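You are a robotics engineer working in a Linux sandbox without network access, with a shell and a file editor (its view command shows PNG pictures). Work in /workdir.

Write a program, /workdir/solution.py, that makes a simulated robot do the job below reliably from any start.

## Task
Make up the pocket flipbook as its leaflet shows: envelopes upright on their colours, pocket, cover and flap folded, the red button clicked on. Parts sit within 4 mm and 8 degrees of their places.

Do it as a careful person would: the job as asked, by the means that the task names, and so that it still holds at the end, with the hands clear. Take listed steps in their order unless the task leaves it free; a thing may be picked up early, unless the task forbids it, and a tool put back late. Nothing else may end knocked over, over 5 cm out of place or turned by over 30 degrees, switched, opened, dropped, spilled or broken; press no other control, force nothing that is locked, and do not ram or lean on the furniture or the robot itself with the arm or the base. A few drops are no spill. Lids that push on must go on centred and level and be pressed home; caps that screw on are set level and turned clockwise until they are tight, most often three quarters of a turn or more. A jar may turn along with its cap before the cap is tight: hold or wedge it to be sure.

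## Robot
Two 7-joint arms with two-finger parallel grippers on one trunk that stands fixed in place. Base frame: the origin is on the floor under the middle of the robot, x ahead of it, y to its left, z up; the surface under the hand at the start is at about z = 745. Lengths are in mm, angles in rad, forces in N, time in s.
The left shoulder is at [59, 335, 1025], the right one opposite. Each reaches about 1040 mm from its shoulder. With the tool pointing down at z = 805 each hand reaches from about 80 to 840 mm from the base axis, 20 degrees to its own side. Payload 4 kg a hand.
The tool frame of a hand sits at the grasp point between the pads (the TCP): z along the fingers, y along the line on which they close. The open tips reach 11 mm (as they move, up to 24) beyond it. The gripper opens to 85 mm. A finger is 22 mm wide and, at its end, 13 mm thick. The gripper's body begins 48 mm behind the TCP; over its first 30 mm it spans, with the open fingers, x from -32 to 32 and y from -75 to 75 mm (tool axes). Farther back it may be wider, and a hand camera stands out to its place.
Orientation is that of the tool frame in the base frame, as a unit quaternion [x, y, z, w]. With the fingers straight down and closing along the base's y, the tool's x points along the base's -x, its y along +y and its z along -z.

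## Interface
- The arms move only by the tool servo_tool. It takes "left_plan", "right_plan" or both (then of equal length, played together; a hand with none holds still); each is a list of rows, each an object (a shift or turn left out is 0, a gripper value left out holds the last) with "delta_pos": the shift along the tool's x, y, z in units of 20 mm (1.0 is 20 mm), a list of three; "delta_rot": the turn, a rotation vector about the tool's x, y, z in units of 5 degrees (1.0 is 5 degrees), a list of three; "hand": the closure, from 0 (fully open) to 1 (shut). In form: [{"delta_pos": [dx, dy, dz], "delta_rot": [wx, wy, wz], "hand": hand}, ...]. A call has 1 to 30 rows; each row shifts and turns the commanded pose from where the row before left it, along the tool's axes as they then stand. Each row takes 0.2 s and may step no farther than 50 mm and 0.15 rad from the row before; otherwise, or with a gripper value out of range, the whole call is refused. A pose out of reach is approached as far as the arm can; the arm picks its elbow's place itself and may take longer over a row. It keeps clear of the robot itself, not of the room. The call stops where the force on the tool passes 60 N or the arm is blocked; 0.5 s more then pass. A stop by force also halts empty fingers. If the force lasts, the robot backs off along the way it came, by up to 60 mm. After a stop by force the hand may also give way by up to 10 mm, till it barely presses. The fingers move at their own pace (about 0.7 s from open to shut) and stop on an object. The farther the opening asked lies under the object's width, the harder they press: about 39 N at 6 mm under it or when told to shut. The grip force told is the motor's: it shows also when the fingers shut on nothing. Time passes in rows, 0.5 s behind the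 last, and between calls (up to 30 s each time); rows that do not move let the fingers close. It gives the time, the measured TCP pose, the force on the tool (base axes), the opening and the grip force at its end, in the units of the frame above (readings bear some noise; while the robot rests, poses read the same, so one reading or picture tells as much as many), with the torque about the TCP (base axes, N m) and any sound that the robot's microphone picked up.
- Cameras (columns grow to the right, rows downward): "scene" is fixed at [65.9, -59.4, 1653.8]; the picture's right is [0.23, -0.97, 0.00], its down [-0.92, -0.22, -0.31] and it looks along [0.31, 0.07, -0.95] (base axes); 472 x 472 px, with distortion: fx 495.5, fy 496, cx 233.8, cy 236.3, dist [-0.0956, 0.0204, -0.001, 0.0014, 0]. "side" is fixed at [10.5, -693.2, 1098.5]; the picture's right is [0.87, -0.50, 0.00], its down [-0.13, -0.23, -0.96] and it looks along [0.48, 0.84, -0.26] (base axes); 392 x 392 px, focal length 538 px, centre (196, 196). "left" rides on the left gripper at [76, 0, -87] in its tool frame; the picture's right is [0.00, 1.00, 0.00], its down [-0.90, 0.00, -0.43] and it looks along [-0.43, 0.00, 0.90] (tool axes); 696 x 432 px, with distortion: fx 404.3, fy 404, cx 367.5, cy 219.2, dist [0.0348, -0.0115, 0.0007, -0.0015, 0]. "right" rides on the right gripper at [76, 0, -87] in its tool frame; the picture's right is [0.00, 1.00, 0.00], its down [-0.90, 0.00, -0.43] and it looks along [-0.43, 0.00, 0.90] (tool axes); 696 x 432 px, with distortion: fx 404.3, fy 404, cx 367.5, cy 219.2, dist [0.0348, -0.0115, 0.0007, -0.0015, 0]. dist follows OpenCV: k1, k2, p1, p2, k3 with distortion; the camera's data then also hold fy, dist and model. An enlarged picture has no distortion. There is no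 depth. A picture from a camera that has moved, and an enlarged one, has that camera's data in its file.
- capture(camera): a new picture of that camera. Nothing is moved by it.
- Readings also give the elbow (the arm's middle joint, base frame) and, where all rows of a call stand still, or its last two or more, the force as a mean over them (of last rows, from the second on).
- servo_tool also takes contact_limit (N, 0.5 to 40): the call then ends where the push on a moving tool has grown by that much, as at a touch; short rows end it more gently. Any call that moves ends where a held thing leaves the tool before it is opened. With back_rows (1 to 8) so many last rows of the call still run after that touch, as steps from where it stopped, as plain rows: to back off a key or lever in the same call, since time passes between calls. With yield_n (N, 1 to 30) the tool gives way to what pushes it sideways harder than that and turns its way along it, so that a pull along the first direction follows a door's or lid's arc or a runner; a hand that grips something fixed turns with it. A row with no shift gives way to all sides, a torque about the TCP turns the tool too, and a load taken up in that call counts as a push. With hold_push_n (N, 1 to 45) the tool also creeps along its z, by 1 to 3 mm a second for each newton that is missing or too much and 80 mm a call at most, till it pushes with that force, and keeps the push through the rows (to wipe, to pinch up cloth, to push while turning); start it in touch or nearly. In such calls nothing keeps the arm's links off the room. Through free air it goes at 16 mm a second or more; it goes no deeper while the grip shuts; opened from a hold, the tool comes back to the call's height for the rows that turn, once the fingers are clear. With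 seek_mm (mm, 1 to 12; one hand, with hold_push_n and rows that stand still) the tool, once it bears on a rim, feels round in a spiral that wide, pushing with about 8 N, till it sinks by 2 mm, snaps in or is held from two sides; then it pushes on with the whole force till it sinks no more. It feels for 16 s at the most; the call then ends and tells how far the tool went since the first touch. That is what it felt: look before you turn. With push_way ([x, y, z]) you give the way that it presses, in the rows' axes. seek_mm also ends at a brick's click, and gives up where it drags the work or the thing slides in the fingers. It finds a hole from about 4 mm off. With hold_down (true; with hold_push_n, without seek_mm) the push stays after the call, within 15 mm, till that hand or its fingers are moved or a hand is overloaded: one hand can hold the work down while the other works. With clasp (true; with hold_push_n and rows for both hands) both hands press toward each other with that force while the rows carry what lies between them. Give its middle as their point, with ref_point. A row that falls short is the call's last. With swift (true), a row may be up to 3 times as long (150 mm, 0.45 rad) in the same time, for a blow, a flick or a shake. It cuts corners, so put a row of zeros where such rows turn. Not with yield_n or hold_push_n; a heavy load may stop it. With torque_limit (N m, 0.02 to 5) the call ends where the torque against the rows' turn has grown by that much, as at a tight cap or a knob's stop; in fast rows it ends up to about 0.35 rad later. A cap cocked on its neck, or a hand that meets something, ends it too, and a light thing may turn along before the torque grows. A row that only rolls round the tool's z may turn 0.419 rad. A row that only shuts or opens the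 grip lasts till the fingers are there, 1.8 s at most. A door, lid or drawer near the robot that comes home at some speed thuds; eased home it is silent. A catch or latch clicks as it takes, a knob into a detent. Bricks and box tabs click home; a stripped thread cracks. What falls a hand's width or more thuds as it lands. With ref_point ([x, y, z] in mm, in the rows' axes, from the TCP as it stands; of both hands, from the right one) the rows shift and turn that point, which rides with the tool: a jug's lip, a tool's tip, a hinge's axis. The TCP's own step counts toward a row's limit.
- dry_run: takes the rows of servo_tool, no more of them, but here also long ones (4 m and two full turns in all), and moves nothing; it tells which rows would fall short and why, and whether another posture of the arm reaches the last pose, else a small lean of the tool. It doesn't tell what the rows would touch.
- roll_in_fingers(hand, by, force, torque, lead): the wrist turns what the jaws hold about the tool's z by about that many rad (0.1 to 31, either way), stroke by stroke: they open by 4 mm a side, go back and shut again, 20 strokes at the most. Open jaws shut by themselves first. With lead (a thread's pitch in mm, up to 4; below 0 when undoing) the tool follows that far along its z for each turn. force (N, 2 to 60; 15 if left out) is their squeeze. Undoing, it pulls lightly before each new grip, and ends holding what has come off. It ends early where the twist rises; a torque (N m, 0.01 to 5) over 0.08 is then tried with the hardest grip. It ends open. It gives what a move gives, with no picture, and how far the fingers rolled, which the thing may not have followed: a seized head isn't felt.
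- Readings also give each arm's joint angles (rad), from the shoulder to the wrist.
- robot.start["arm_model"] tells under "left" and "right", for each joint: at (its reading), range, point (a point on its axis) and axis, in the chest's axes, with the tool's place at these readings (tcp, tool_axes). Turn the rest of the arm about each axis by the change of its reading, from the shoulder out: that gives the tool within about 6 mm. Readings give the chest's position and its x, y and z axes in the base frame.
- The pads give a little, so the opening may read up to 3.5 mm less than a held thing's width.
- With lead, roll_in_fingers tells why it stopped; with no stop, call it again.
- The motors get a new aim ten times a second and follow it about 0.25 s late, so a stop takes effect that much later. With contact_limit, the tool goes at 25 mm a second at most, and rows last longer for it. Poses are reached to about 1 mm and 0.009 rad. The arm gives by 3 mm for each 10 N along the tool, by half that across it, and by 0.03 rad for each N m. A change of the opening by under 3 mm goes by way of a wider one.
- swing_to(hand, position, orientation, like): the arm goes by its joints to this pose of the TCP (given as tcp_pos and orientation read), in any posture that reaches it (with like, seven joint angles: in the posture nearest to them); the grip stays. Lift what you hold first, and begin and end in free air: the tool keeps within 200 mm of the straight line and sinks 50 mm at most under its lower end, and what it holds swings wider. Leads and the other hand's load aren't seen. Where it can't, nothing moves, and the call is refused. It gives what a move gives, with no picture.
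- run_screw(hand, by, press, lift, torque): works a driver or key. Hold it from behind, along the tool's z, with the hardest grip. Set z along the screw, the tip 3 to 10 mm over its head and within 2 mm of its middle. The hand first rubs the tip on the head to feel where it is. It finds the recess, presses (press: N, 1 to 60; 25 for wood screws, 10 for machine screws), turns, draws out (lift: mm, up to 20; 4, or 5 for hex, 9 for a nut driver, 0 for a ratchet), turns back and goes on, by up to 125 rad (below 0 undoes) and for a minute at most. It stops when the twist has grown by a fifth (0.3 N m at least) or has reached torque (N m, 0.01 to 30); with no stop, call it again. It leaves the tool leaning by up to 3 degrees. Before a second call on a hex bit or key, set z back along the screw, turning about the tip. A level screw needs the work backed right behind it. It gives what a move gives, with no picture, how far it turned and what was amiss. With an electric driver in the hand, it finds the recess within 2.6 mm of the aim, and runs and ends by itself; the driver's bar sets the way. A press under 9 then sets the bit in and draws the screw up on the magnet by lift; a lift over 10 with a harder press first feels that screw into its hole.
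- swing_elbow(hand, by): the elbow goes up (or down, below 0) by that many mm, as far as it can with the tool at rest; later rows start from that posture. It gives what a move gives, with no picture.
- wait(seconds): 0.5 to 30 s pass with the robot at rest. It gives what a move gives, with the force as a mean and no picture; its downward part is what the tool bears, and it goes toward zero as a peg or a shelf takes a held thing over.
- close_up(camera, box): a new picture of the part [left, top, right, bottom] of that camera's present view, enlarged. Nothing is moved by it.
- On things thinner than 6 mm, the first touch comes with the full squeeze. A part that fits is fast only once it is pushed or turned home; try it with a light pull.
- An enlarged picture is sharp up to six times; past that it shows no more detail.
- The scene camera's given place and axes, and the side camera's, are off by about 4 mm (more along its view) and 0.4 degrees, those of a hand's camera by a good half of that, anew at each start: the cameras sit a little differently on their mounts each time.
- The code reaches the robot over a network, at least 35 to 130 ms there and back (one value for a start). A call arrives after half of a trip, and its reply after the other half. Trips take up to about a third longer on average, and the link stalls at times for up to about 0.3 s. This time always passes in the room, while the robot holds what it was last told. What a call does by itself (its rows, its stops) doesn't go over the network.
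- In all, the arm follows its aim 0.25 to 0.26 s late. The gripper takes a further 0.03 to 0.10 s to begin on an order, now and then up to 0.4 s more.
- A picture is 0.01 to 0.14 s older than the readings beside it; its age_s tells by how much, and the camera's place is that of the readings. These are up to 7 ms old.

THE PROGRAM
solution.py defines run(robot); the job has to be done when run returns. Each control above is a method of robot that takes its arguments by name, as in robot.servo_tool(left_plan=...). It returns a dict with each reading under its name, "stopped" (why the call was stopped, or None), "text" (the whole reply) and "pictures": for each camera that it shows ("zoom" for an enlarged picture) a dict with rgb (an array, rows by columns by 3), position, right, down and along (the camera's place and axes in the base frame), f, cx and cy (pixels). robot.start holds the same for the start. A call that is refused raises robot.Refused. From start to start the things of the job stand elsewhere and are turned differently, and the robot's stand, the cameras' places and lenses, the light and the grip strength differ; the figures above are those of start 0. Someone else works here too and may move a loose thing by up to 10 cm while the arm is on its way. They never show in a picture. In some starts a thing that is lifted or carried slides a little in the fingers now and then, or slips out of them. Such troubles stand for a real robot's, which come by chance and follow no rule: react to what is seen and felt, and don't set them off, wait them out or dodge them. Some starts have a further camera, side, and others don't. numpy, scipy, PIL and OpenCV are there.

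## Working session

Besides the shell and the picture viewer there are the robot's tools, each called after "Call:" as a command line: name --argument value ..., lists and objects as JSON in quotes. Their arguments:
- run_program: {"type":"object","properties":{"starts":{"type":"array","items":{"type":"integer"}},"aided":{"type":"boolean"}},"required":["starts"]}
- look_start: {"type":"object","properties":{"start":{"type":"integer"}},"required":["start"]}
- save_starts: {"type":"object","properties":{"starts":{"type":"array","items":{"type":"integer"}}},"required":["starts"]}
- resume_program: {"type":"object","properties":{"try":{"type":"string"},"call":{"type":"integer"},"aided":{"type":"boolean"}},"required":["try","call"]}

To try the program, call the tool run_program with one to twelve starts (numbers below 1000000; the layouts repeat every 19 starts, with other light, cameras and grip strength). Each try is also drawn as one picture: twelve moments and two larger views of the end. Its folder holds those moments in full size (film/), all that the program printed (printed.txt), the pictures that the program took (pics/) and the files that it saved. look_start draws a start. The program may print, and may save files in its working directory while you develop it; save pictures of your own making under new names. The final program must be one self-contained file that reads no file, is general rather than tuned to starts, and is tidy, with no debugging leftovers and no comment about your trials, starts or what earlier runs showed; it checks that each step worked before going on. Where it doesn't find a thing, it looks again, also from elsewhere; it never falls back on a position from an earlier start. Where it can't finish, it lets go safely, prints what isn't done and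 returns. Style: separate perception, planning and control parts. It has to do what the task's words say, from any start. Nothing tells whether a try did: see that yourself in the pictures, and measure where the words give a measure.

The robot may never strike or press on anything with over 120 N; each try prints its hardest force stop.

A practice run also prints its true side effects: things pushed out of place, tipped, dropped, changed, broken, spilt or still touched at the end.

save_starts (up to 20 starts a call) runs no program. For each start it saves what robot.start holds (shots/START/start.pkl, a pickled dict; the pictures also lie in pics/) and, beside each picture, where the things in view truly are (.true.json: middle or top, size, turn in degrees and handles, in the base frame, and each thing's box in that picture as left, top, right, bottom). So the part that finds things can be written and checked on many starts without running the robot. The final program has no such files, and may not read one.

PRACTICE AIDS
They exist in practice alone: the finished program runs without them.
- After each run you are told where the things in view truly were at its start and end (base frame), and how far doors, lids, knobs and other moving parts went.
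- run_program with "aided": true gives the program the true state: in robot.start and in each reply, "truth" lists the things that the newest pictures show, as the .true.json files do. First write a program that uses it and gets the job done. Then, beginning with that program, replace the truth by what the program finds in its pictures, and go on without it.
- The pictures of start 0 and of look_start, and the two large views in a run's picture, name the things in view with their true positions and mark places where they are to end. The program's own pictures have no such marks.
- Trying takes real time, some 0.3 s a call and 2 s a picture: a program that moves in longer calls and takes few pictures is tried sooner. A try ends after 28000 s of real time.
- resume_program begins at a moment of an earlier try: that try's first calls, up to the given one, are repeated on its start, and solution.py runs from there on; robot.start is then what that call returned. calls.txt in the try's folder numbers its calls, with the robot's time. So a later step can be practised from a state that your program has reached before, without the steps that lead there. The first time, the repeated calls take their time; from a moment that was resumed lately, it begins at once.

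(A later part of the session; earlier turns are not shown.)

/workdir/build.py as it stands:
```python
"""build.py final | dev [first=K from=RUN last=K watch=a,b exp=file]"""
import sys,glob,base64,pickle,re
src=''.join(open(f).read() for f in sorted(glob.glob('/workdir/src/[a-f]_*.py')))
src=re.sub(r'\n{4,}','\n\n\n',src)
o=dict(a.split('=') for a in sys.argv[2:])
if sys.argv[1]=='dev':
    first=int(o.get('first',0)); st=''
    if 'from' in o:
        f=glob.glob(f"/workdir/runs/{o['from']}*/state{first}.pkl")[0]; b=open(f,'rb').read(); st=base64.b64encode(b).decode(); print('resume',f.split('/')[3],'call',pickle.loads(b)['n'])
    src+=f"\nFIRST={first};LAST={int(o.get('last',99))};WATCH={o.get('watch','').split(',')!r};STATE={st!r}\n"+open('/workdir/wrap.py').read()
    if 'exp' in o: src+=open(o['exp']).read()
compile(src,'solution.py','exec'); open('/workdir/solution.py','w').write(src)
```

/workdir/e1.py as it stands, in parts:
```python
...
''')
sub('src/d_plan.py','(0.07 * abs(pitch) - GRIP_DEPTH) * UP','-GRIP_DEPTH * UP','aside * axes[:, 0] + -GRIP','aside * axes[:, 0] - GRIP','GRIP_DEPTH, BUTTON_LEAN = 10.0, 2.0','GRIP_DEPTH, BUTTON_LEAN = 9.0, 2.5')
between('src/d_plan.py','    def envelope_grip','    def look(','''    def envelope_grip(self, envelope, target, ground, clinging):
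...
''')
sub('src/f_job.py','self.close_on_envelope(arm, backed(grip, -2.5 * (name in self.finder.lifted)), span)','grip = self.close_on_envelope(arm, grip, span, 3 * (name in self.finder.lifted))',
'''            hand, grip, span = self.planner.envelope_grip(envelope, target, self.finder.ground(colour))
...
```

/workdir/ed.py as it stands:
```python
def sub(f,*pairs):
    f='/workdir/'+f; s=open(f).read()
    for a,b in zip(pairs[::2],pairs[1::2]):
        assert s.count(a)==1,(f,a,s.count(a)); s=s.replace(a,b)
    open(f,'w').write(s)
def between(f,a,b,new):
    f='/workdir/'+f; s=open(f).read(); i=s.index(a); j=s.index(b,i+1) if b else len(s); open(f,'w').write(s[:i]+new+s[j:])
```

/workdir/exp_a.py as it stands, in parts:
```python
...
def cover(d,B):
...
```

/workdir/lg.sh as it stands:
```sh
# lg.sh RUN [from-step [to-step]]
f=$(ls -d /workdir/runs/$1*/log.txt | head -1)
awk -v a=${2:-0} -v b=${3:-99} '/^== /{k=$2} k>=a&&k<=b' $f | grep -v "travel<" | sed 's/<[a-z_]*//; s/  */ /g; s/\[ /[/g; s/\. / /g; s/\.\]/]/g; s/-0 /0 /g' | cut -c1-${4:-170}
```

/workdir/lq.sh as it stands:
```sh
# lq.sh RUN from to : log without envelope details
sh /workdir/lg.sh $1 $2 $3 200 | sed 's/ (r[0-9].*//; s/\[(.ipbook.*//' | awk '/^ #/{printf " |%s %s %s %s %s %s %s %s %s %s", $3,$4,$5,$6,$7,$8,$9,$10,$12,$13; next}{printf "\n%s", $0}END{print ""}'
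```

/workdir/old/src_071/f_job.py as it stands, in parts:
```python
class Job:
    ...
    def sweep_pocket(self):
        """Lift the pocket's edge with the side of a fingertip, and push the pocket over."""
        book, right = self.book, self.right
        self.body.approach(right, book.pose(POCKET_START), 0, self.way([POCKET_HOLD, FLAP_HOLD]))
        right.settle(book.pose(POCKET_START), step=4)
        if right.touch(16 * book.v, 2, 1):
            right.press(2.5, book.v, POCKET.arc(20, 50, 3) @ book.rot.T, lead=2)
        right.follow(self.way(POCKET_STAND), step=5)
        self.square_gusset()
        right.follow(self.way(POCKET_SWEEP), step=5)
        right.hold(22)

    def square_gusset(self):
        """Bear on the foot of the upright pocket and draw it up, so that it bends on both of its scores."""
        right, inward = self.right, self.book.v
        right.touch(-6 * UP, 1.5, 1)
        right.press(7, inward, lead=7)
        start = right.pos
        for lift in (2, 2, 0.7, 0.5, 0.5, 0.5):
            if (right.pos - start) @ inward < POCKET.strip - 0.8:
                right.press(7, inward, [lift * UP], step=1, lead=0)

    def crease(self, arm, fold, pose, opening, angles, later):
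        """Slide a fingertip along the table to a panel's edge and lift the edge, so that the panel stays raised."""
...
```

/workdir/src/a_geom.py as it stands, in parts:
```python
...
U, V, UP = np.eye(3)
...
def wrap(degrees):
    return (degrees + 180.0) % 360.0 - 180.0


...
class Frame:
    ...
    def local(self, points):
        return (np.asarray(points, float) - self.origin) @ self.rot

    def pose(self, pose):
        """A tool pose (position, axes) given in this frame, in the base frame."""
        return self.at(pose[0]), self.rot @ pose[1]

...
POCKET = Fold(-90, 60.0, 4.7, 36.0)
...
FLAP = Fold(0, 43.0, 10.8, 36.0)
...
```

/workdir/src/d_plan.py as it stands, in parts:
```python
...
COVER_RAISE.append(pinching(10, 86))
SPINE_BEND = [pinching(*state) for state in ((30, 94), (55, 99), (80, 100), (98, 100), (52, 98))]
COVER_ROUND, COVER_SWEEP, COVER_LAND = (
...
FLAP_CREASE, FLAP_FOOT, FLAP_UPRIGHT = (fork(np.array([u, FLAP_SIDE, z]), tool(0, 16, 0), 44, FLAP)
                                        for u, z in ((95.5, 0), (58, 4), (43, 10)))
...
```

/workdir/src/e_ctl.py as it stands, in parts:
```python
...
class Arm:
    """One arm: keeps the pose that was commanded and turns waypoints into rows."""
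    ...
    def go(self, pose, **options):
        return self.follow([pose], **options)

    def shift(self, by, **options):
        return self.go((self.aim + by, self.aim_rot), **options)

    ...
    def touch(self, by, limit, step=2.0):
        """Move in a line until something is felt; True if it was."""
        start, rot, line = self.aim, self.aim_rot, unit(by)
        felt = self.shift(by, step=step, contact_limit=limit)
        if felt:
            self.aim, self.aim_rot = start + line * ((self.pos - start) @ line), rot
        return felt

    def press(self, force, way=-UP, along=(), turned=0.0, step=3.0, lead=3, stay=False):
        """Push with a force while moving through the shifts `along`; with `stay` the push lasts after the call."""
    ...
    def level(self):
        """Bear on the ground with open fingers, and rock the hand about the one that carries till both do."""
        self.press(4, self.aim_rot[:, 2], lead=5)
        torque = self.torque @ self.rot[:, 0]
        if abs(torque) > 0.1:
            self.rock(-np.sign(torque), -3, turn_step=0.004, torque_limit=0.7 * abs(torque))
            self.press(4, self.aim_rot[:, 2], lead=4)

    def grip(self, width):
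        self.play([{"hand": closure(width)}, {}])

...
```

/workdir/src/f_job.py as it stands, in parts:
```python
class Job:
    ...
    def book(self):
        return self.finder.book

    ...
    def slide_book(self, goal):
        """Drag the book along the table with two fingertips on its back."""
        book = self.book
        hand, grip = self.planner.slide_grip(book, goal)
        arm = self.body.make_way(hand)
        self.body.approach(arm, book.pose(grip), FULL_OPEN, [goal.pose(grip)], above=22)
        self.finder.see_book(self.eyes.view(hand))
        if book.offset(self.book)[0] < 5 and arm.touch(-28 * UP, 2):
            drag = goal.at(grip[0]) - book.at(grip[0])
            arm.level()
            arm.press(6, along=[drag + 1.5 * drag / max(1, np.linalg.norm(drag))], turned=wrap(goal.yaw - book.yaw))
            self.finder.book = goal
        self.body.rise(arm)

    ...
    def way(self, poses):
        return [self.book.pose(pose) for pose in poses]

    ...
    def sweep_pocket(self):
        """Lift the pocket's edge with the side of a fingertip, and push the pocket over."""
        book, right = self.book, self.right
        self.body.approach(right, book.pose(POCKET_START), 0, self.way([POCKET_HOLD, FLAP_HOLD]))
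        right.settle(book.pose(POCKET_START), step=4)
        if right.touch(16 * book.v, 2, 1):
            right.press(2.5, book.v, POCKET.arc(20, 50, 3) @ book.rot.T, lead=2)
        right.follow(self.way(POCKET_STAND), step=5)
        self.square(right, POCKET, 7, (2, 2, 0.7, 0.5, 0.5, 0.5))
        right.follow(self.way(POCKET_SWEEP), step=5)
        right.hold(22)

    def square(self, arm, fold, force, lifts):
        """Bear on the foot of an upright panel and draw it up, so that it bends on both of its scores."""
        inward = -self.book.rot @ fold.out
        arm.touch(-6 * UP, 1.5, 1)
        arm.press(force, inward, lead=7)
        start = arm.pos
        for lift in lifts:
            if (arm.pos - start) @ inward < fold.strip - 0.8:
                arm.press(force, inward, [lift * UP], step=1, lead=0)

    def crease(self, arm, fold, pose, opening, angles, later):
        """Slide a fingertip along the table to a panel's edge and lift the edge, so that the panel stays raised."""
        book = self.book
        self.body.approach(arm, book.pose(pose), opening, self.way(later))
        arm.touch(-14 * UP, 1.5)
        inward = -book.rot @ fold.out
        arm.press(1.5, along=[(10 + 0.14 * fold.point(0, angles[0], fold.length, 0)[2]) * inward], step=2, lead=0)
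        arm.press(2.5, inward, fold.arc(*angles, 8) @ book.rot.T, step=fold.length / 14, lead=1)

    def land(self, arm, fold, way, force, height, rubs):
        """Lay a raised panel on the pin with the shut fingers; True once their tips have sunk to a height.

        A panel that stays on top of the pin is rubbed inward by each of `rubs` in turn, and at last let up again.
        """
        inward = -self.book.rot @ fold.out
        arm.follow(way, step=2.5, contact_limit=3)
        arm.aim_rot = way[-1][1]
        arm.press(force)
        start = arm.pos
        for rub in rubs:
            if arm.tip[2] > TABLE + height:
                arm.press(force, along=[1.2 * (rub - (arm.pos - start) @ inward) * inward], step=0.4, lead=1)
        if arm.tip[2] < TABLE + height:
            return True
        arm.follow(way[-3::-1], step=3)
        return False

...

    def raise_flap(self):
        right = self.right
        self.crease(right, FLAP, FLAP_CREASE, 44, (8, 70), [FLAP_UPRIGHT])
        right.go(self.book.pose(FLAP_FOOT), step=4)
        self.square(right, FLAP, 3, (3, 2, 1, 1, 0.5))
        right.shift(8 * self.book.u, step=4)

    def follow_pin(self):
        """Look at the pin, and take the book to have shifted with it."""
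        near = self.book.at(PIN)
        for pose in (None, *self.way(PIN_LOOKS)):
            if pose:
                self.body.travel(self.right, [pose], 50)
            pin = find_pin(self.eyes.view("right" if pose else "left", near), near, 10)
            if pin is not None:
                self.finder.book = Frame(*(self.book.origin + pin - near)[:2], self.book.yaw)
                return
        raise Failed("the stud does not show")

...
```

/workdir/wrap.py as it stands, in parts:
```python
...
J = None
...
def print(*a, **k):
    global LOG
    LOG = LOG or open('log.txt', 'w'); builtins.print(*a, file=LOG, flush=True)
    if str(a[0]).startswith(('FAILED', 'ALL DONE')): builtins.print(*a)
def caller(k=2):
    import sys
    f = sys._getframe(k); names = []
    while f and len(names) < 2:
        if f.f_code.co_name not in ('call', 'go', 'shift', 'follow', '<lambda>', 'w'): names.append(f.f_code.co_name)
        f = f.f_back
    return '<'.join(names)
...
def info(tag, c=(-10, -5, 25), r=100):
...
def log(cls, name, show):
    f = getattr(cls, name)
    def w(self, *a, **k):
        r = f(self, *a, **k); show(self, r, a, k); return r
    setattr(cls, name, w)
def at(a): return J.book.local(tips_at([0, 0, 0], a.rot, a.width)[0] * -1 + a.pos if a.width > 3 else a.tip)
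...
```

```bash
cd /workdir && sh lq.sh 073 8 8
```

```text
== 8 x
 find_pin [22.3 -2.1 17.9] 
 269 crease r touch True [74.6 -22.2 8.4] F [1 1 -0] w44.3/0 |g80 p99 s87 c93 w0 f7 [0.6 -0.2 ] 0.2
 272 crease r press [66.2 -23.2 8.2] F [5 0 2] w45.4/2 |g80 p99 s87 c93 w0 f8 [-0.3 -0.3 ] 0.2
 275 crease r press [35.4 -22.4 36.7] F [1 -1 0] w44.5/0 |g80 p99 s88 c92 w26 f56 [-0.3 -0.3 ] 0.2
 279 square r touch True [37.5 -22.9 8.3] F [0 1 1] w44.5/0 |g80 p99 s88 c92 w19 f46 [-0.3 -0.3 ] -0.8
 282 square r press [30.8 -22.4 8.7] F [2 -1 0] w44.7/1 |g80 p99 s88 c92 w26 f48 [-0.3 -0.3 ] -0.8
 285 square r press [29.5 -22.7 11.2] F [0 0 0] w44.5/0 |g80 p99 s88 c92 w38 f36 [-0.3 -0.3 ] -0.8
 288 square r press [27.8 -22.3 12.8] F [1 -1 0] w44.5/1 |g80 p99 s88 c92 w50 f29 [-0.3 -0.3 ] -0.8
 291 square r press [26.9 -22.4 14.3] F [1 0 0] w44.5/1 |g80 p99 s88 c92 w56 f29 [-0.3 -0.3 ] -0.8
 294 square r press [25.9 -22.8 14.9] F [1 0 -0] w44.5/1 |g80 p99 s89 c92 w62 f29 [-0.3 -0.3 ] -0.8
 297 square r press [25.2 -23.2 16 ] F [1 -1 -0] w44.5/0 |g80 p99 s89 c92 w67 f29 [-0.3 -0.3 ] -0.8 |g80 p99 s89 c92 w41 f28 [-0.3 -0.3 ] -0.8 |g80 p99 s89 c92 w32 f27 [-0.3 -0.3 ] -0.8
```

```bash
cd /workdir && python - <<'E'
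from ed import *
between('src/f_job.py','    def square(self','    def crease(','''    def square_gusset(self):
        """Bear on the foot of the upright pocket and draw it up, so that it bends on both of its scores."""
        right, inward = self.right, self.book.v
        right.touch(-6 * UP, 1.5, 1)
        right.press(7, inward, lead=7)
        start = right.pos
        for lift in (2, 2, 0.7, 0.5, 0.5, 0.5):
            if (right.pos - start) @ inward < POCKET.strip - 0.8:
                right.press(7, inward, [lift * UP], step=1, lead=0)

''')
sub('src/f_job.py','self.square(right, POCKET, 7, (2, 2, 0.7, 0.5, 0.5, 0.5))','self.square_gusset()')
between('src/f_job.py','    def raise_flap(self):','    def follow_pin(','''    def raise_flap(self):
        """Lift the flap, slide a finger down to its foot, and draw the foot up till the wing stands at the cover."""
        right, inward = self.right, -self.book.u
        self.crease(right, FLAP, FLAP_CREASE, 44, (8, 75), [FLAP_UPRIGHT])
        right.go(self.book.pose(FLAP_FOOT), step=4)
        right.touch(-6 * UP, 1.5, 1)
        right.press(3, inward, [6 * UP], step=0.8, lead=6)
        right.press(3, inward, lead=8)
        right.shift(-8 * inward, step=4)

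''')
E
python build.py dev first=8 from=071_start84 watch=crease,raise_flap,land,fold_flap last=8
```

```text
resume 071_start84 call 261
```

Call:
resume_program --try "071_start84" --call 261 --aided true

```text
start 84: the program ran to its end; ended at 587 s after 54 calls; force stops 0; side effects: folio flap is still touched; picture: runs/074_start84/film.png
truly, at the start (base frame, mm): scored flipbook middle [342.0, -61.0, 755.0], turned -105.0 degrees; hook-backed envelope middle [364.0, 118.0, 759.0], turned -103.0 degrees; hook-backed envelope middle [304.0, -246.0, 759.0], turned -89.0 degrees; hook-backed envelope middle [390.0, -245.0, 759.0], turned -89.0 degrees; hook-backed envelope middle [280.0, 137.0, 759.0], turned -103.0 degrees; closure button middle [303.0, -178.0, 751.0], turned -86.0 degrees; pocket flipbook leaflet middle [636.0, -38.0, 878.0], turned -86.0 degrees; envelope rest middle [347.0, -246.0, 751.0], turned 1.0 degrees; tall fir half middle [531.0, 260.0, 797.0], turned -90.0 degrees; window wall middle [469.0, 280.0, 780.0], turned -90.0 degrees; scored flipbook cover middle [366.0, 29.0, 751.0], turned to 6.9 degrees (shut 90.0, open 0.0); scored flipbook spine middle [354.0, -15.0, 746.0], turned to -0.0 degrees (shut 90.0, open 0.0); gable wall middle [531.0, 344.0, 806.0], turned -90.0 degrees; snowy roof middle [372.0, 248.0, 775.0], turned -90.0 degrees; scored flipbook closure flap middle [325.0, -129.0, 752.0], turned to 22.0 degrees (shut 90.0, open 0.0); envelope rest middle [322.0, 128.0, 751.0], turned -13.0 degrees
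truly, at the end (base frame, mm): scored flipbook middle [376.0, -61.0, 755.0], turned -98.0 degrees; closure button middle [474.0, 20.0, 751.0], turned -86.0 degrees; scored flipbook pocket middle [329.0, -66.0, 750.0], turned to 99.2 degrees (shut 90.0, open 0.0); scored flipbook gusset middle [316.0, -53.0, 748.0], turned to 80.6 degrees (shut 90.0, open 0.0); scored flipbook closure flap middle [373.0, -84.0, 756.0], turned to 83.1 degrees (shut 90.0, open 0.0); scored flipbook wing middle [370.0, -103.0, 751.0], turned to 97.8 degrees (shut 90.0, open 0.0); scored flipbook cover middle [376.0, -59.0, 755.0], turned to 91.8 degrees (shut 90.0, open 0.0); scored flipbook spine middle [382.0, -18.0, 750.0], turned to 88.5 degrees (shut 90.0, open 0.0); envelope rest middle [347.0, -246.0, 751.0], turned 1.0 degrees; envelope rest middle [322.0, 128.0, 751.0], turned -13.0 degrees; pocket flipbook leaflet middle [636.0, -38.0, 878.0], turned -86.0 degrees; snowy roof middle [372.0, 248.0, 775.0], turned -90.0 degrees; tall fir half middle [531.0, 260.0, 797.0], turned -90.0 degrees; window wall middle [469.0, 280.0, 780.0], turned -90.0 degrees; battery tea light middle [270.0, 255.0, 763.0], turned -90.0 degrees; gable wall middle [531.0, 344.0, 806.0], turned -90.0 degrees
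truly, parts that move: scored flipbook cover turns from 90 (shut) to 0 (open) degrees: 6.9 at the start, 6.9 to 92.8 on the way, 91.8 at the end; scored flipbook spine turns from 90 (shut) to 0 (open) degrees: -0 at the start, -0 to 88.5 on the way, 88.5 at the end; scored flipbook closure flap turns from 90 (shut) to 0 (open) degrees: 22 at the start, -0.1 to 83.1 on the way, 83.1 at the end; scored flipbook wing turns from 90 (shut) to 0 (open) degrees: 0.1 at the start, 0.1 to 102.4 on the way, 97.8 at the end; scored flipbook pocket turns from 90 (shut) to 0 (open) degrees: 99.1 at the start, 99.1 to 99.2 on the way, 99.2 at the end; scored flipbook gusset turns from 90 (shut) to 0 (open) degrees: 80.5 at the start, 80.5 to 80.6 on the way, 80.6 at the end
ALL DONE 315 587.0
```

```bash
cd /workdir && sh lq.sh 074 8 8
```

```text
== 8 the flap @call 261 t=526
 find_pin [22.3 -2.1 17.9] 
 269 crease r touch True [74.7 -22.8 8.4] F [-1 1 1] w44.4/0 |g80 p99 s87 c93 w0 f7 [0.6 -0.2 ] 0.2
 272 crease r press [66.6 -23.8 8.4] F [4 0 2] w45.7/2 |g80 p99 s87 c93 w0 f8 [-0.3 -0.3 ] 0.2
 275 crease r press [26.2 -22.6 37.2] F [1 -1 0] w44.5/0 |g80 p99 s88 c92 w37 f62 [-0.3 -0.3 ] 0.2
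 279 raise_flap r touch True [36.9 -23 8.4] F [0 -2 0] w44.5/0 |g80 p99 s88 c92 w23 f43 [-0.3 -0.3 ] 0.2
 282 raise_flap r press [26 -22.9 13.9] F [2 0 0] w44.5/0 |g80 p99 s88 c92 w63 f31 [-0.3 -0.3 ] -0.8
 285 raise_flap r press [22.2 -23 14.3] F [1 0 1] w44.5/1 |g80 p99 s88 c92 w83 f31 [-0.3 -0.3 ] -0.8
 find_pin [18.9 -0.5 17.9] 
 300 land r follow True [22.8 -37.3 20.4] F [0 0 1] w0.0/18 |g80 p99 s88 c92 w102 f59 [-0.2 0.1 ] -0.8
 303 land r press [22.7 -37.8 15.9] F [0 1 1] w0.0/18 |g80 p99 s88 c92 w98 f77 [-0.2 0.1 ] -0.8
 306 land r press [22.8 -37.1 12.7] F [-1 1 4] w0.0/18 |g80 p99 s88 c92 w98 f83 [-0.2 0.1 ] -0.8
 shows_book_shut True
 310 fold_flap r press [23.1 -37.2 12.2] F [-1 -1 8] w0.0/18 |g80 p99 s88 c92 w98 f83 [-0.2 0.1 ] -0.8 |g81 p99 s88 c92 w98 f83 [0.8 0.3 ] -0.8
ALL DONE 315 587.0
```

```bash
cd /workdir && python - <<'E'
from ed import *
sub('src/d_plan.py','((30, 94), (55, 99), (80, 100), (98, 100), (52, 98))','((4, 104), (30, 100), (55, 100), (80, 100), (98, 100), (52, 98))')
sub('src/f_job.py','''        arm.press(force)
        start = arm.pos''','''        arm.press(force, lead=6)
        start = arm.pos''')
sub('wrap.py',"if f.f_code.co_name not in ('call', 'go', 'shift', 'follow', '<lambda>', 'w')","if f.f_code.co_name not in ('call', 'go', 'shift', 'follow', '<lambda>', 'w', '<genexpr>', 'f')")
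E
cat > exp_j.py <<'E'
_f = Arm.follow
def f(self, way, **k):
    if len(way) == len(SPINE_BEND) and self.name == 'left' and k.get('step') == 3 and self.width > 3 and self.width < 6:
        for part in (way[:1], way[1:-1], way[-1:]):
            r = _f(self, part, **k); print('  part', J.book.local(self.pos + self.rot @ [0, 0, 24]), J.book.local(part[-1][0] + part[-1][1] @ [0, 0, 24]), self.force @ J.book.rot); info('step')
        return r
    return _f(self, way, **k)
Arm.follow = f
E
python build.py dev first=7 from=071_start82 watch=pinch_cover,land,fold_cover,raise_flap last=8 exp=exp_j.py
```

```text
resume 071_start82 call 233
```

Call:
resume_program --try "071_start82" --call 233 --aided true

```text
start 82: the program ran to its end; ended at 569 s after 131 calls; force stops 0; side effects: folio flap is still touched; picture: runs/075_start82/film.png
truly, at the start (base frame, mm): scored flipbook middle [456.0, 78.0, 755.0], turned -67.0 degrees; hook-backed envelope middle [435.0, 290.0, 759.0], turned -93.0 degrees; hook-backed envelope middle [393.0, -70.0, 759.0], turned -85.0 degrees; hook-backed envelope middle [478.0, -63.0, 759.0], turned -85.0 degrees; hook-backed envelope middle [349.0, 294.0, 759.0], turned -93.0 degrees; closure button middle [369.0, -135.0, 751.0], turned 19.0 degrees; scored flipbook pocket middle [388.0, 37.0, 751.0], turned to 20.0 degrees (shut 90.0, open 0.0); envelope rest middle [435.0, -66.0, 751.0], turned 5.0 degrees; scored flipbook gusset middle [399.0, 54.0, 746.0], turned to -0.0 degrees (shut 90.0, open 0.0); snowy roof middle [422.0, 398.0, 775.0], turned -90.0 degrees; window wall middle [519.0, 430.0, 780.0], turned -90.0 degrees; scored flipbook closure flap middle [483.0, 13.0, 752.0], turned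 to 22.0 degrees (shut 90.0, open 0.0); scored flipbook wing middle [475.0, 33.0, 746.0], turned to -0.0 degrees (shut 90.0, open 0.0); tall fir half middle [581.0, 410.0, 797.0], turned -90.0 degrees; gable wall middle [581.0, 494.0, 806.0], turned -90.0 degrees; short fir half middle [519.0, 514.0, 785.0], turned -90.0 degrees
truly, at the end (base frame, mm): scored flipbook middle [459.0, 80.0, 754.0], turned -68.0 degrees; hook-backed envelope middle [487.0, 94.0, 752.0], turned 112.0 degrees; hook-backed envelope middle [432.0, 71.0, 752.0], turned 113.0 degrees; hook-backed envelope middle [487.0, 91.0, 748.0], turned -69.0 degrees; hook-backed envelope middle [430.0, 69.0, 748.0], turned -67.0 degrees; closure button middle [502.0, 201.0, 751.0], turned 19.0 degrees; scored flipbook pocket middle [422.0, 53.0, 750.0], turned to 77.4 degrees (shut 90.0, open 0.0); scored flipbook gusset middle [403.0, 58.0, 748.0], turned to 102.3 degrees (shut 90.0, open 0.0); scored flipbook closure flap middle [467.0, 58.0, 756.0], turned to 82.9 degrees (shut 90.0, open 0.0); scored flipbook wing middle [474.0, 41.0, 751.0], turned to 98.0 degrees (shut 90.0, open 0.0); scored flipbook cover middle [458.0, 82.0, 754.0], turned to 95.1 degrees (shut 90.0, open 0.0); scored flipbook spine middle [442.0, 121.0, 750.0], turned to 85.2 degrees (shut 90.0, open 0.0); envelope rest middle [435.0, -66.0, 751.0], turned 5.0 degrees; envelope rest middle [392.0, 292.0, 751.0], turned -3.0 degrees; pocket flipbook leaflet middle [714.0, 133.0, 878.0], turned -92.0 degrees; snowy roof middle [422.0, 398.0, 775.0], turned -90.0 degrees
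truly, parts that move: scored flipbook pocket turns from 90 (shut) to 0 (open) degrees: 20 at the start, 11.2 to 93.3 on the way, 77.4 at the end; scored flipbook gusset turns from 90 (shut) to 0 (open) degrees: -0 at the start, -0 to 110.4 on the way, 102.3 at the end; scored flipbook closure flap turns from 90 (shut) to 0 (open) degrees: 22 at the start, 0 to 82.9 on the way, 82.9 at the end; scored flipbook wing turns from 90 (shut) to 0 (open) degrees: -0 at the start, -2.4 to 107.5 on the way, 98 at the end; scored flipbook spine turns from 90 (shut) to 0 (open) degrees: -0 at the start, -3.2 to 85.8 on the way, 85.2 at the end; scored flipbook cover turns from 90 (shut) to 0 (open) degrees: 6.9 at the start, 2.9 to 103.5 on the way, 95.1 at the end
ALL DONE 364 568.6
```

```bash
cd /workdir && sh lq.sh 075 7 8
```

```text
== 7 the cover @call 233 t=419
 237 crease l touch True [-108.8 29.3 5.7] F [0 0 1] w64.2/0 |g102 p79 s0 c4 w1 f22 [0.8 -0.1 ] 0.5
 240 crease l press [-101 29.4 5.1] F [-5 0 4] w65.0/4 |g103 p78 s0 c4 w1 f22 [0.8 -0.1 ] 0.5
 243 crease l press [-33.5 28.4 78.4] F [-1 0 -0] w64.1/0 |g105 p76 s14 c66 w1 f22 [-0.1 0.3 ] 0.5
 247 pinch_cover l follow False [-120.4 29.6 22.1] F [1 0 -1] w49.9/0 |g107 p74 s0 c23 w1 f22 [-0.1 0.3 ] 0.5
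 250 pinch_cover l follow False [-53.9 29.9 55.7] F [1 0 0] w49.9/0 |g108 p73 s10 c59 w1 f22 [-0.1 0.3 ] 0.5
 253 pinch_cover l grip [-53.8 28.9 52.7] F [-1 0 0] w4.1/28 |g109 p72 s13 c73 w1 f22 [-0.1 0.3 ] 0.5
 part [-38.4 29 49.1] [-38 30 49.2] [-0.4 1.8 1.7] |g109 p72 s3 c101 w1 f22 [-0.1 0.3 ] 0.5
 259 fold_cover l follow False [-33.3 28.9 58.3] F [-3 1 1] w4.1/28 |g110 p71 s80 c22 w1 f22 [-0.5 -0.6 ] 0.5
 part [-33.3 28.9 58.3] [-31.5 30 58.1] [-3.4 1.4 0.7] |g110 p71 s80 c22 w1 f22 [-0.5 -0.6 ] 0.5
 part [-39.8 28.7 57.4] [-39.8 30 56.6] [-0.9 -1.8 -0.4] |g110 p70 s55 c44 w1 f22 [-0.5 -0.6 ] 0.5
 269 hold r touch True [49 -36.4 2.8] F [0 -1 1] w0.1/22 |g98 p74 s45 c53 w0 f22 [1.2 0.8 ] 0.5
 272 hold r press [49.1 -36.4 1.5] F [2 -4 14] w0.1/18 |g99 p76 s45 c53 w0 f22 [1.2 0.8 ] 0.5
 275 fold_cover l grip [-39.3 29.6 59.5] F [0 0 -0] w40.0/0 |g99 p75 s40 c51 w0 f22 [1.2 0.8 ] 0.5
 279 fold_cover l follow False [-61.3 42.2 60.4] F [0 0 -0] w0.0/22 |g100 p75 s40 c52 w0 f22 [0.3 1.2 ] 0.5
 282 fold_cover l follow False [-7.7 41.6 21.8] F [0 0 1] w0.0/23 |g100 p74 s70 c93 w0 f22 [0.3 1.2 ] 0.5
 286 fold_cover r follow False [71.2 23.9 14.5] F [1 -1 0] w0.1/22 |g83 p60 s69 c92 w0 f22 [5.8 -1.1 ] 1.5
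 289 hold r touch True [71.1 24.3 2.6] F [0 0 1] w0.1/22 |g83 p60 s69 c92 w-2 f2 [5.8 -1.1 ] 1.5
 292 hold r press [71.2 24.3 1.9] F [1 -4 13] w0.1/18 |g83 p60 s69 c92 w-2 f2 [5.8 -1.1 ] 1.5
 295 land l follow True [-13.7 41.7 14.8] F [0 0 2] w0.0/22 |g93 p70 s67 c104 w0 f0 [5.8 -1.1 ] 1.5
 298 land l press [-13.6 41.5 14.2] F [-1 0 5] w0.0/22 |g93 p70 s67 c103 w0 f0 [5.8 -1.1 ] 1.5
 301 land l press [-12.4 41.7 14.2] F [-3 -1 8] w0.0/22 |g94 p70 s75 c95 w0 f0 [5.8 -1.1 ] 1.5
 304 land l press [-10.1 40.6 10.9] F [-2 -1 5] w0.0/22 |g102 p77 s84 c96 w0 f0 [6.2 -0.2 ] 1.5
 307 fold_cover l press [-9.9 40.7 10.4] F [-3 -1 8] w0.0/22 |g102 p77 s85 c95 w0 f0 [6.2 -0.2 ] 1.5 |g102 p77 s85 c95 w0 f0 [6.2 -0.2 ] 1.5
== 8 the flap @call 311 t=497
 find_pin [24.5 0.5 17.9] 
 320 crease r touch True [74.9 -22.8 8.4] F [1 0 0] w44.0/0 |g102 p77 s86 c95 w0 f7 [1.6 -1.1 ] 1.5
 323 crease r press [67 -23.2 8.2] F [4 -2 1] w44.8/3 |g102 p77 s86 c95 w0 f8 [0.6 -0.7 ] 0.5
 326 crease r press [25.4 -22.5 37.2] F [0 0 -0] w44.0/0 |g102 p77 s86 c94 w40 f61 [0.3 -1.6 ] -0.5
 330 raise_flap r touch True [37 -22.7 8.4] F [0 0 0] w44.0/0 |g102 p77 s86 c94 w24 f41 [0.3 -1.6 ] -0.5
 333 raise_flap r press [25.7 -23.1 14.3] F [1 0 -0] w44.0/0 |g102 p77 s86 c94 w67 f31 [0.3 -1.6 ] -0.5
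 336 raise_flap r press [21.8 -22.7 14.2] F [1 0 0] w44.0/0 |g102 p77 s86 c94 w88 f31 [-0.7 -1.2 ] -0.5
 find_pin [18.5 -0.9 17.9] 
 351 land r follow True [24.3 -35.8 20.6] F [0 0 0] w0.2/23 |g102 p77 s85 c95 w107 f51 [0.7 -0.7 ] -0.5
 354 land r press [22.9 -36.5 15.1] F [0 0 -0] w0.2/23 |g102 p77 s85 c95 w98 f79 [0.7 -0.7 ] -0.5
 357 land r press [23.9 -35.4 12.4] F [-1 0 7] w0.2/22 |g102 p77 s85 c95 w98 f83 [0.7 -0.7 ] -0.5
 shows_book_shut True
 361 fold_flap r press [24.1 -35.3 12.2] F [0 -2 9] w0.2/23 |g102 p77 s85 c95 w98 f83 [0.7 -0.7 ] -0.5
ALL DONE 364 568.6
```

```bash
cd /workdir && sh lg.sh 071_start78 1 6 130 | grep "==\|slide\|book_place\| book \|level\|button_place" | head -50
```

```text
== 1 making room @call 29 t=88
 book_place [-3 3] 8 -105 0.0
 button_place [91 -89.3] [-85 -85]
 button_place [-84.1 -84.8] None
 49 book True (359.0,-33.7,-101.9,h0) 5.7 err [0.1 1 ] -0.1 z8 t0
 50 slide_book l touch True [-6.1 0.6 1.4] F [0 -1 1] w85.1/0
 51 level l press [-6 0.7 1.2] F [-1 -1 5] w85.1/0
 level [0.0, -0.03, 0.0] [0.2 0 ] [-6 0.7 1.2]
 52 slide_book l press [-9 4 1.3] F [0 -1 5] w85.1/0
 58 book True (362.5,-32.9,-99.0,h0) 7.2 err [0.2 -0.5] 0.0 z8 t0
 button_place [-84.1 -84.8] None
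 62 book True (361.5,-33.5,-99.1,h0) 6.1 err [-0.5 0.4] 0.1 z8 t0
 63 slide_book l touch True [-6.1 0.9 1.5] F [0 -1 0] w85.1/0
 64 level l press [-6 0.9 1.3] F [-1 -1 5] w85.1/0
 level [0.07, 0.02, 0.01] [-0.1 0.1] [-6 0.9 1.3]
 65 slide_book l press [-7.9 2.8 1.3] F [0 -1 5] w85.1/0
 69 book True (364.4,-33.0,-97.5,h0) 7.5 err [0 -0.4] 0.5 z8 t0
 button_place [-84.1 -84.8] None
 73 book True (363.1,-33.6,-97.5,h0) 6.2 err [-0.7 0.8] 0.5 z8 t0
 74 slide_book l touch True [-6.2 1.6 1.3] F [0 0 0] w85.1/0
 75 level l press [-6.2 1.6 1.1] F [-1 0 4] w85.1/0
 level [0.05, 0.0, -0.03] [0.2 0 ] [-6.2 1.6 1.1]
 76 slide_book l press [-8.2 0.5 1.1] F [1 1 5] w85.5/0
 80 book True (363.6,-33.2,-97.0,h0) 7.5 err [-0.1 -0.6] -0.0 z8 t0
 button_place [-84.1 -84.8] None
 84 book True (362.5,-33.8,-96.9,h0) 6.5 err [-0.9 0.4] -0.1 z8 t0
 85 slide_book l touch True [-5.7 1.1 1.5] F [0 -1 2] w85.0/0
 86 level l press [-5.5 1.5 1.3] F [-1 -1 4] w85.0/0
 level [-0.06, -0.0, -0.0] [0.2 0 ] [-5.5 1.5 1.3]
 87 slide_book l press [-6.9 1.3 1.4] F [2 0 5] w85.7/0
 91 book True (364.1,-33.1,-96.5,h0) 7.3 err [-0.1 -0.1] 0.5 z8 t0
 button_place [-84.1 -84.8] None
 95 book True (362.7,-33.7,-96.5,h0) 6.5 err [-0.8 1.2] 0.5 z8 t0
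 96 slide_book l touch True [-5.4 1 1.6] F [0 0 1] w85.2/0
 97 level l press [-5.2 1.4 1.4] F [-1 -1 4] w85.2/0
 level [-0.0, 0.05, 0.0] [0 0] [-5.2 1.4 1.4]
 98 slide_book l press [-6.6 1.5 1.3] F [1 2 4] w85.6/0
 102 book True (364.2,-33.2,-96.3,h0) 7.3 err [-0.2 -0.2] 0.3 z8 t0
== 2 the red envelope @call 102 t=381
 118 book True (363.2,-33.4,-96.4,h0) 6.3 err [-0.4 0.8] 0.4 z8 t0
 126 book True (363.4,-33.3,-96.2,h0) 1.6 err [-0.4 0.6] 0.2 z8 t0
== 3 the cream envelope @call 131 t=425
 142 book True (363.5,-33.5,-96.2,h0) 1.6 err [-0.5 0.4] 0.2 z8 t0
 150 book True (363.2,-33.7,-96.2,h0) 4.3 err [-0.8 0.7] 0.2 z8 t0
== 4 the blue envelope @call 155 t=456
 169 book True (363.7,-33.4,-96.4,h0) 3.9 err [-0.4 0.2] 0.4 z8 t0
 179 book True (363.8,-33.6,-96.3,h0) 4.5 err [-0.6 0.1] 0.3 z8 t0
== 5 the green envelope @call 184 t=498
 195 book True (363.5,-33.3,-96.4,h0) 4.2 err [0.8 -0.4] 0.4 z8 t0
 204 book True (363.7,-33.2,-96.3,h0) 0.1 err [0.8 -0.6] 0.3 z8 t0
```

```bash
cd /workdir && python - <<'E'
from ed import *
sub('src/d_plan.py','(80, 100), (98, 100), (52, 98))','(80, 100), (100, 100), (116, 100),\n                                              (55, 98))')
sub('src/f_job.py','''            drag = goal.at(grip[0]) - book.at(grip[0])
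            arm.level()
            arm.press(6, along=[drag + 1.5 * drag / max(1, np.linalg.norm(drag))], turned=wrap(goal.yaw - book.yaw))
''','''            drag, turned = goal.at(grip[0]) - book.at(grip[0]), wrap(goal.yaw - book.yaw)
            lag, turn_lag = 1.5 * drag / max(1, np.linalg.norm(drag)), np.clip(1.5 * turned, -3.5, 3.5)
            arm.level()
            arm.press(6, along=[drag + lag], turned=turned + turn_lag)
''')
E
cat > fl.sh <<'E'
# fold summary: fl.sh RUN
for d in /workdir/runs/$1*; do n=$(basename $d); echo "--- ${n#*start}: $(grep -c 'TAKE FAILED\|NOT still' $d/log.txt) miss, $(grep -c 'slide_book.* press' $d/log.txt) slide presses, $(grep FAILED $d/log.txt | grep -v TAKE)"; sh /workdir/lg.sh $n 6 10 220 | awk '/^==/{st=$2} /^ # done6/{printf "  %s %s", $3,$4}
/^ part/{getline; o=o" "$5 $6} /raise_flap r press/{getline; o=o" "$7 $8}
/ land . (follow|press)/{s=$0; sub(/ F .*/,"",s); sub(/.*\[/,"",s); sub(/\]/,"",s); split(s,a," "); getline; o=o sprintf(" %s,%s=%s", a[1],a[3], st==7? $5 $6 : $7 $8)}
/^ # done[78]/{print "  " $2, o, "|", $3,$5,$6,$7,$8,$9,$10,$12, ($0 ~ /n[34]\./ ? "RED OFF":""); o=""} /^ # done9/{print "  " $2, $3,$4,$5,$6,$7,$8, ($0 ~ /n[34]\./ ? "RED OFF":"")} /^ # failed/{print o, $0}'; done
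E
python build.py dev watch=land,raise_flap exp=exp_j.py; python mock.py 0 2>&1 | tail -5
```

```text
0/14 ok swings 50 btn [-121. -137.]->[-115. -137.] 6s []
0/15 ok swings 47 btn [219. 127.]->[-85.  85.] 8s []
0/16 ok swings 44 btn [ 93. -45.]->[-85. -85.] 5s []
0/17 ok swings 41 btn [  24. -118.]->[-85.  85.] 6s []
0/18 ok swings 43 btn [130. -97.]->[-85.  85.] 7s []
```

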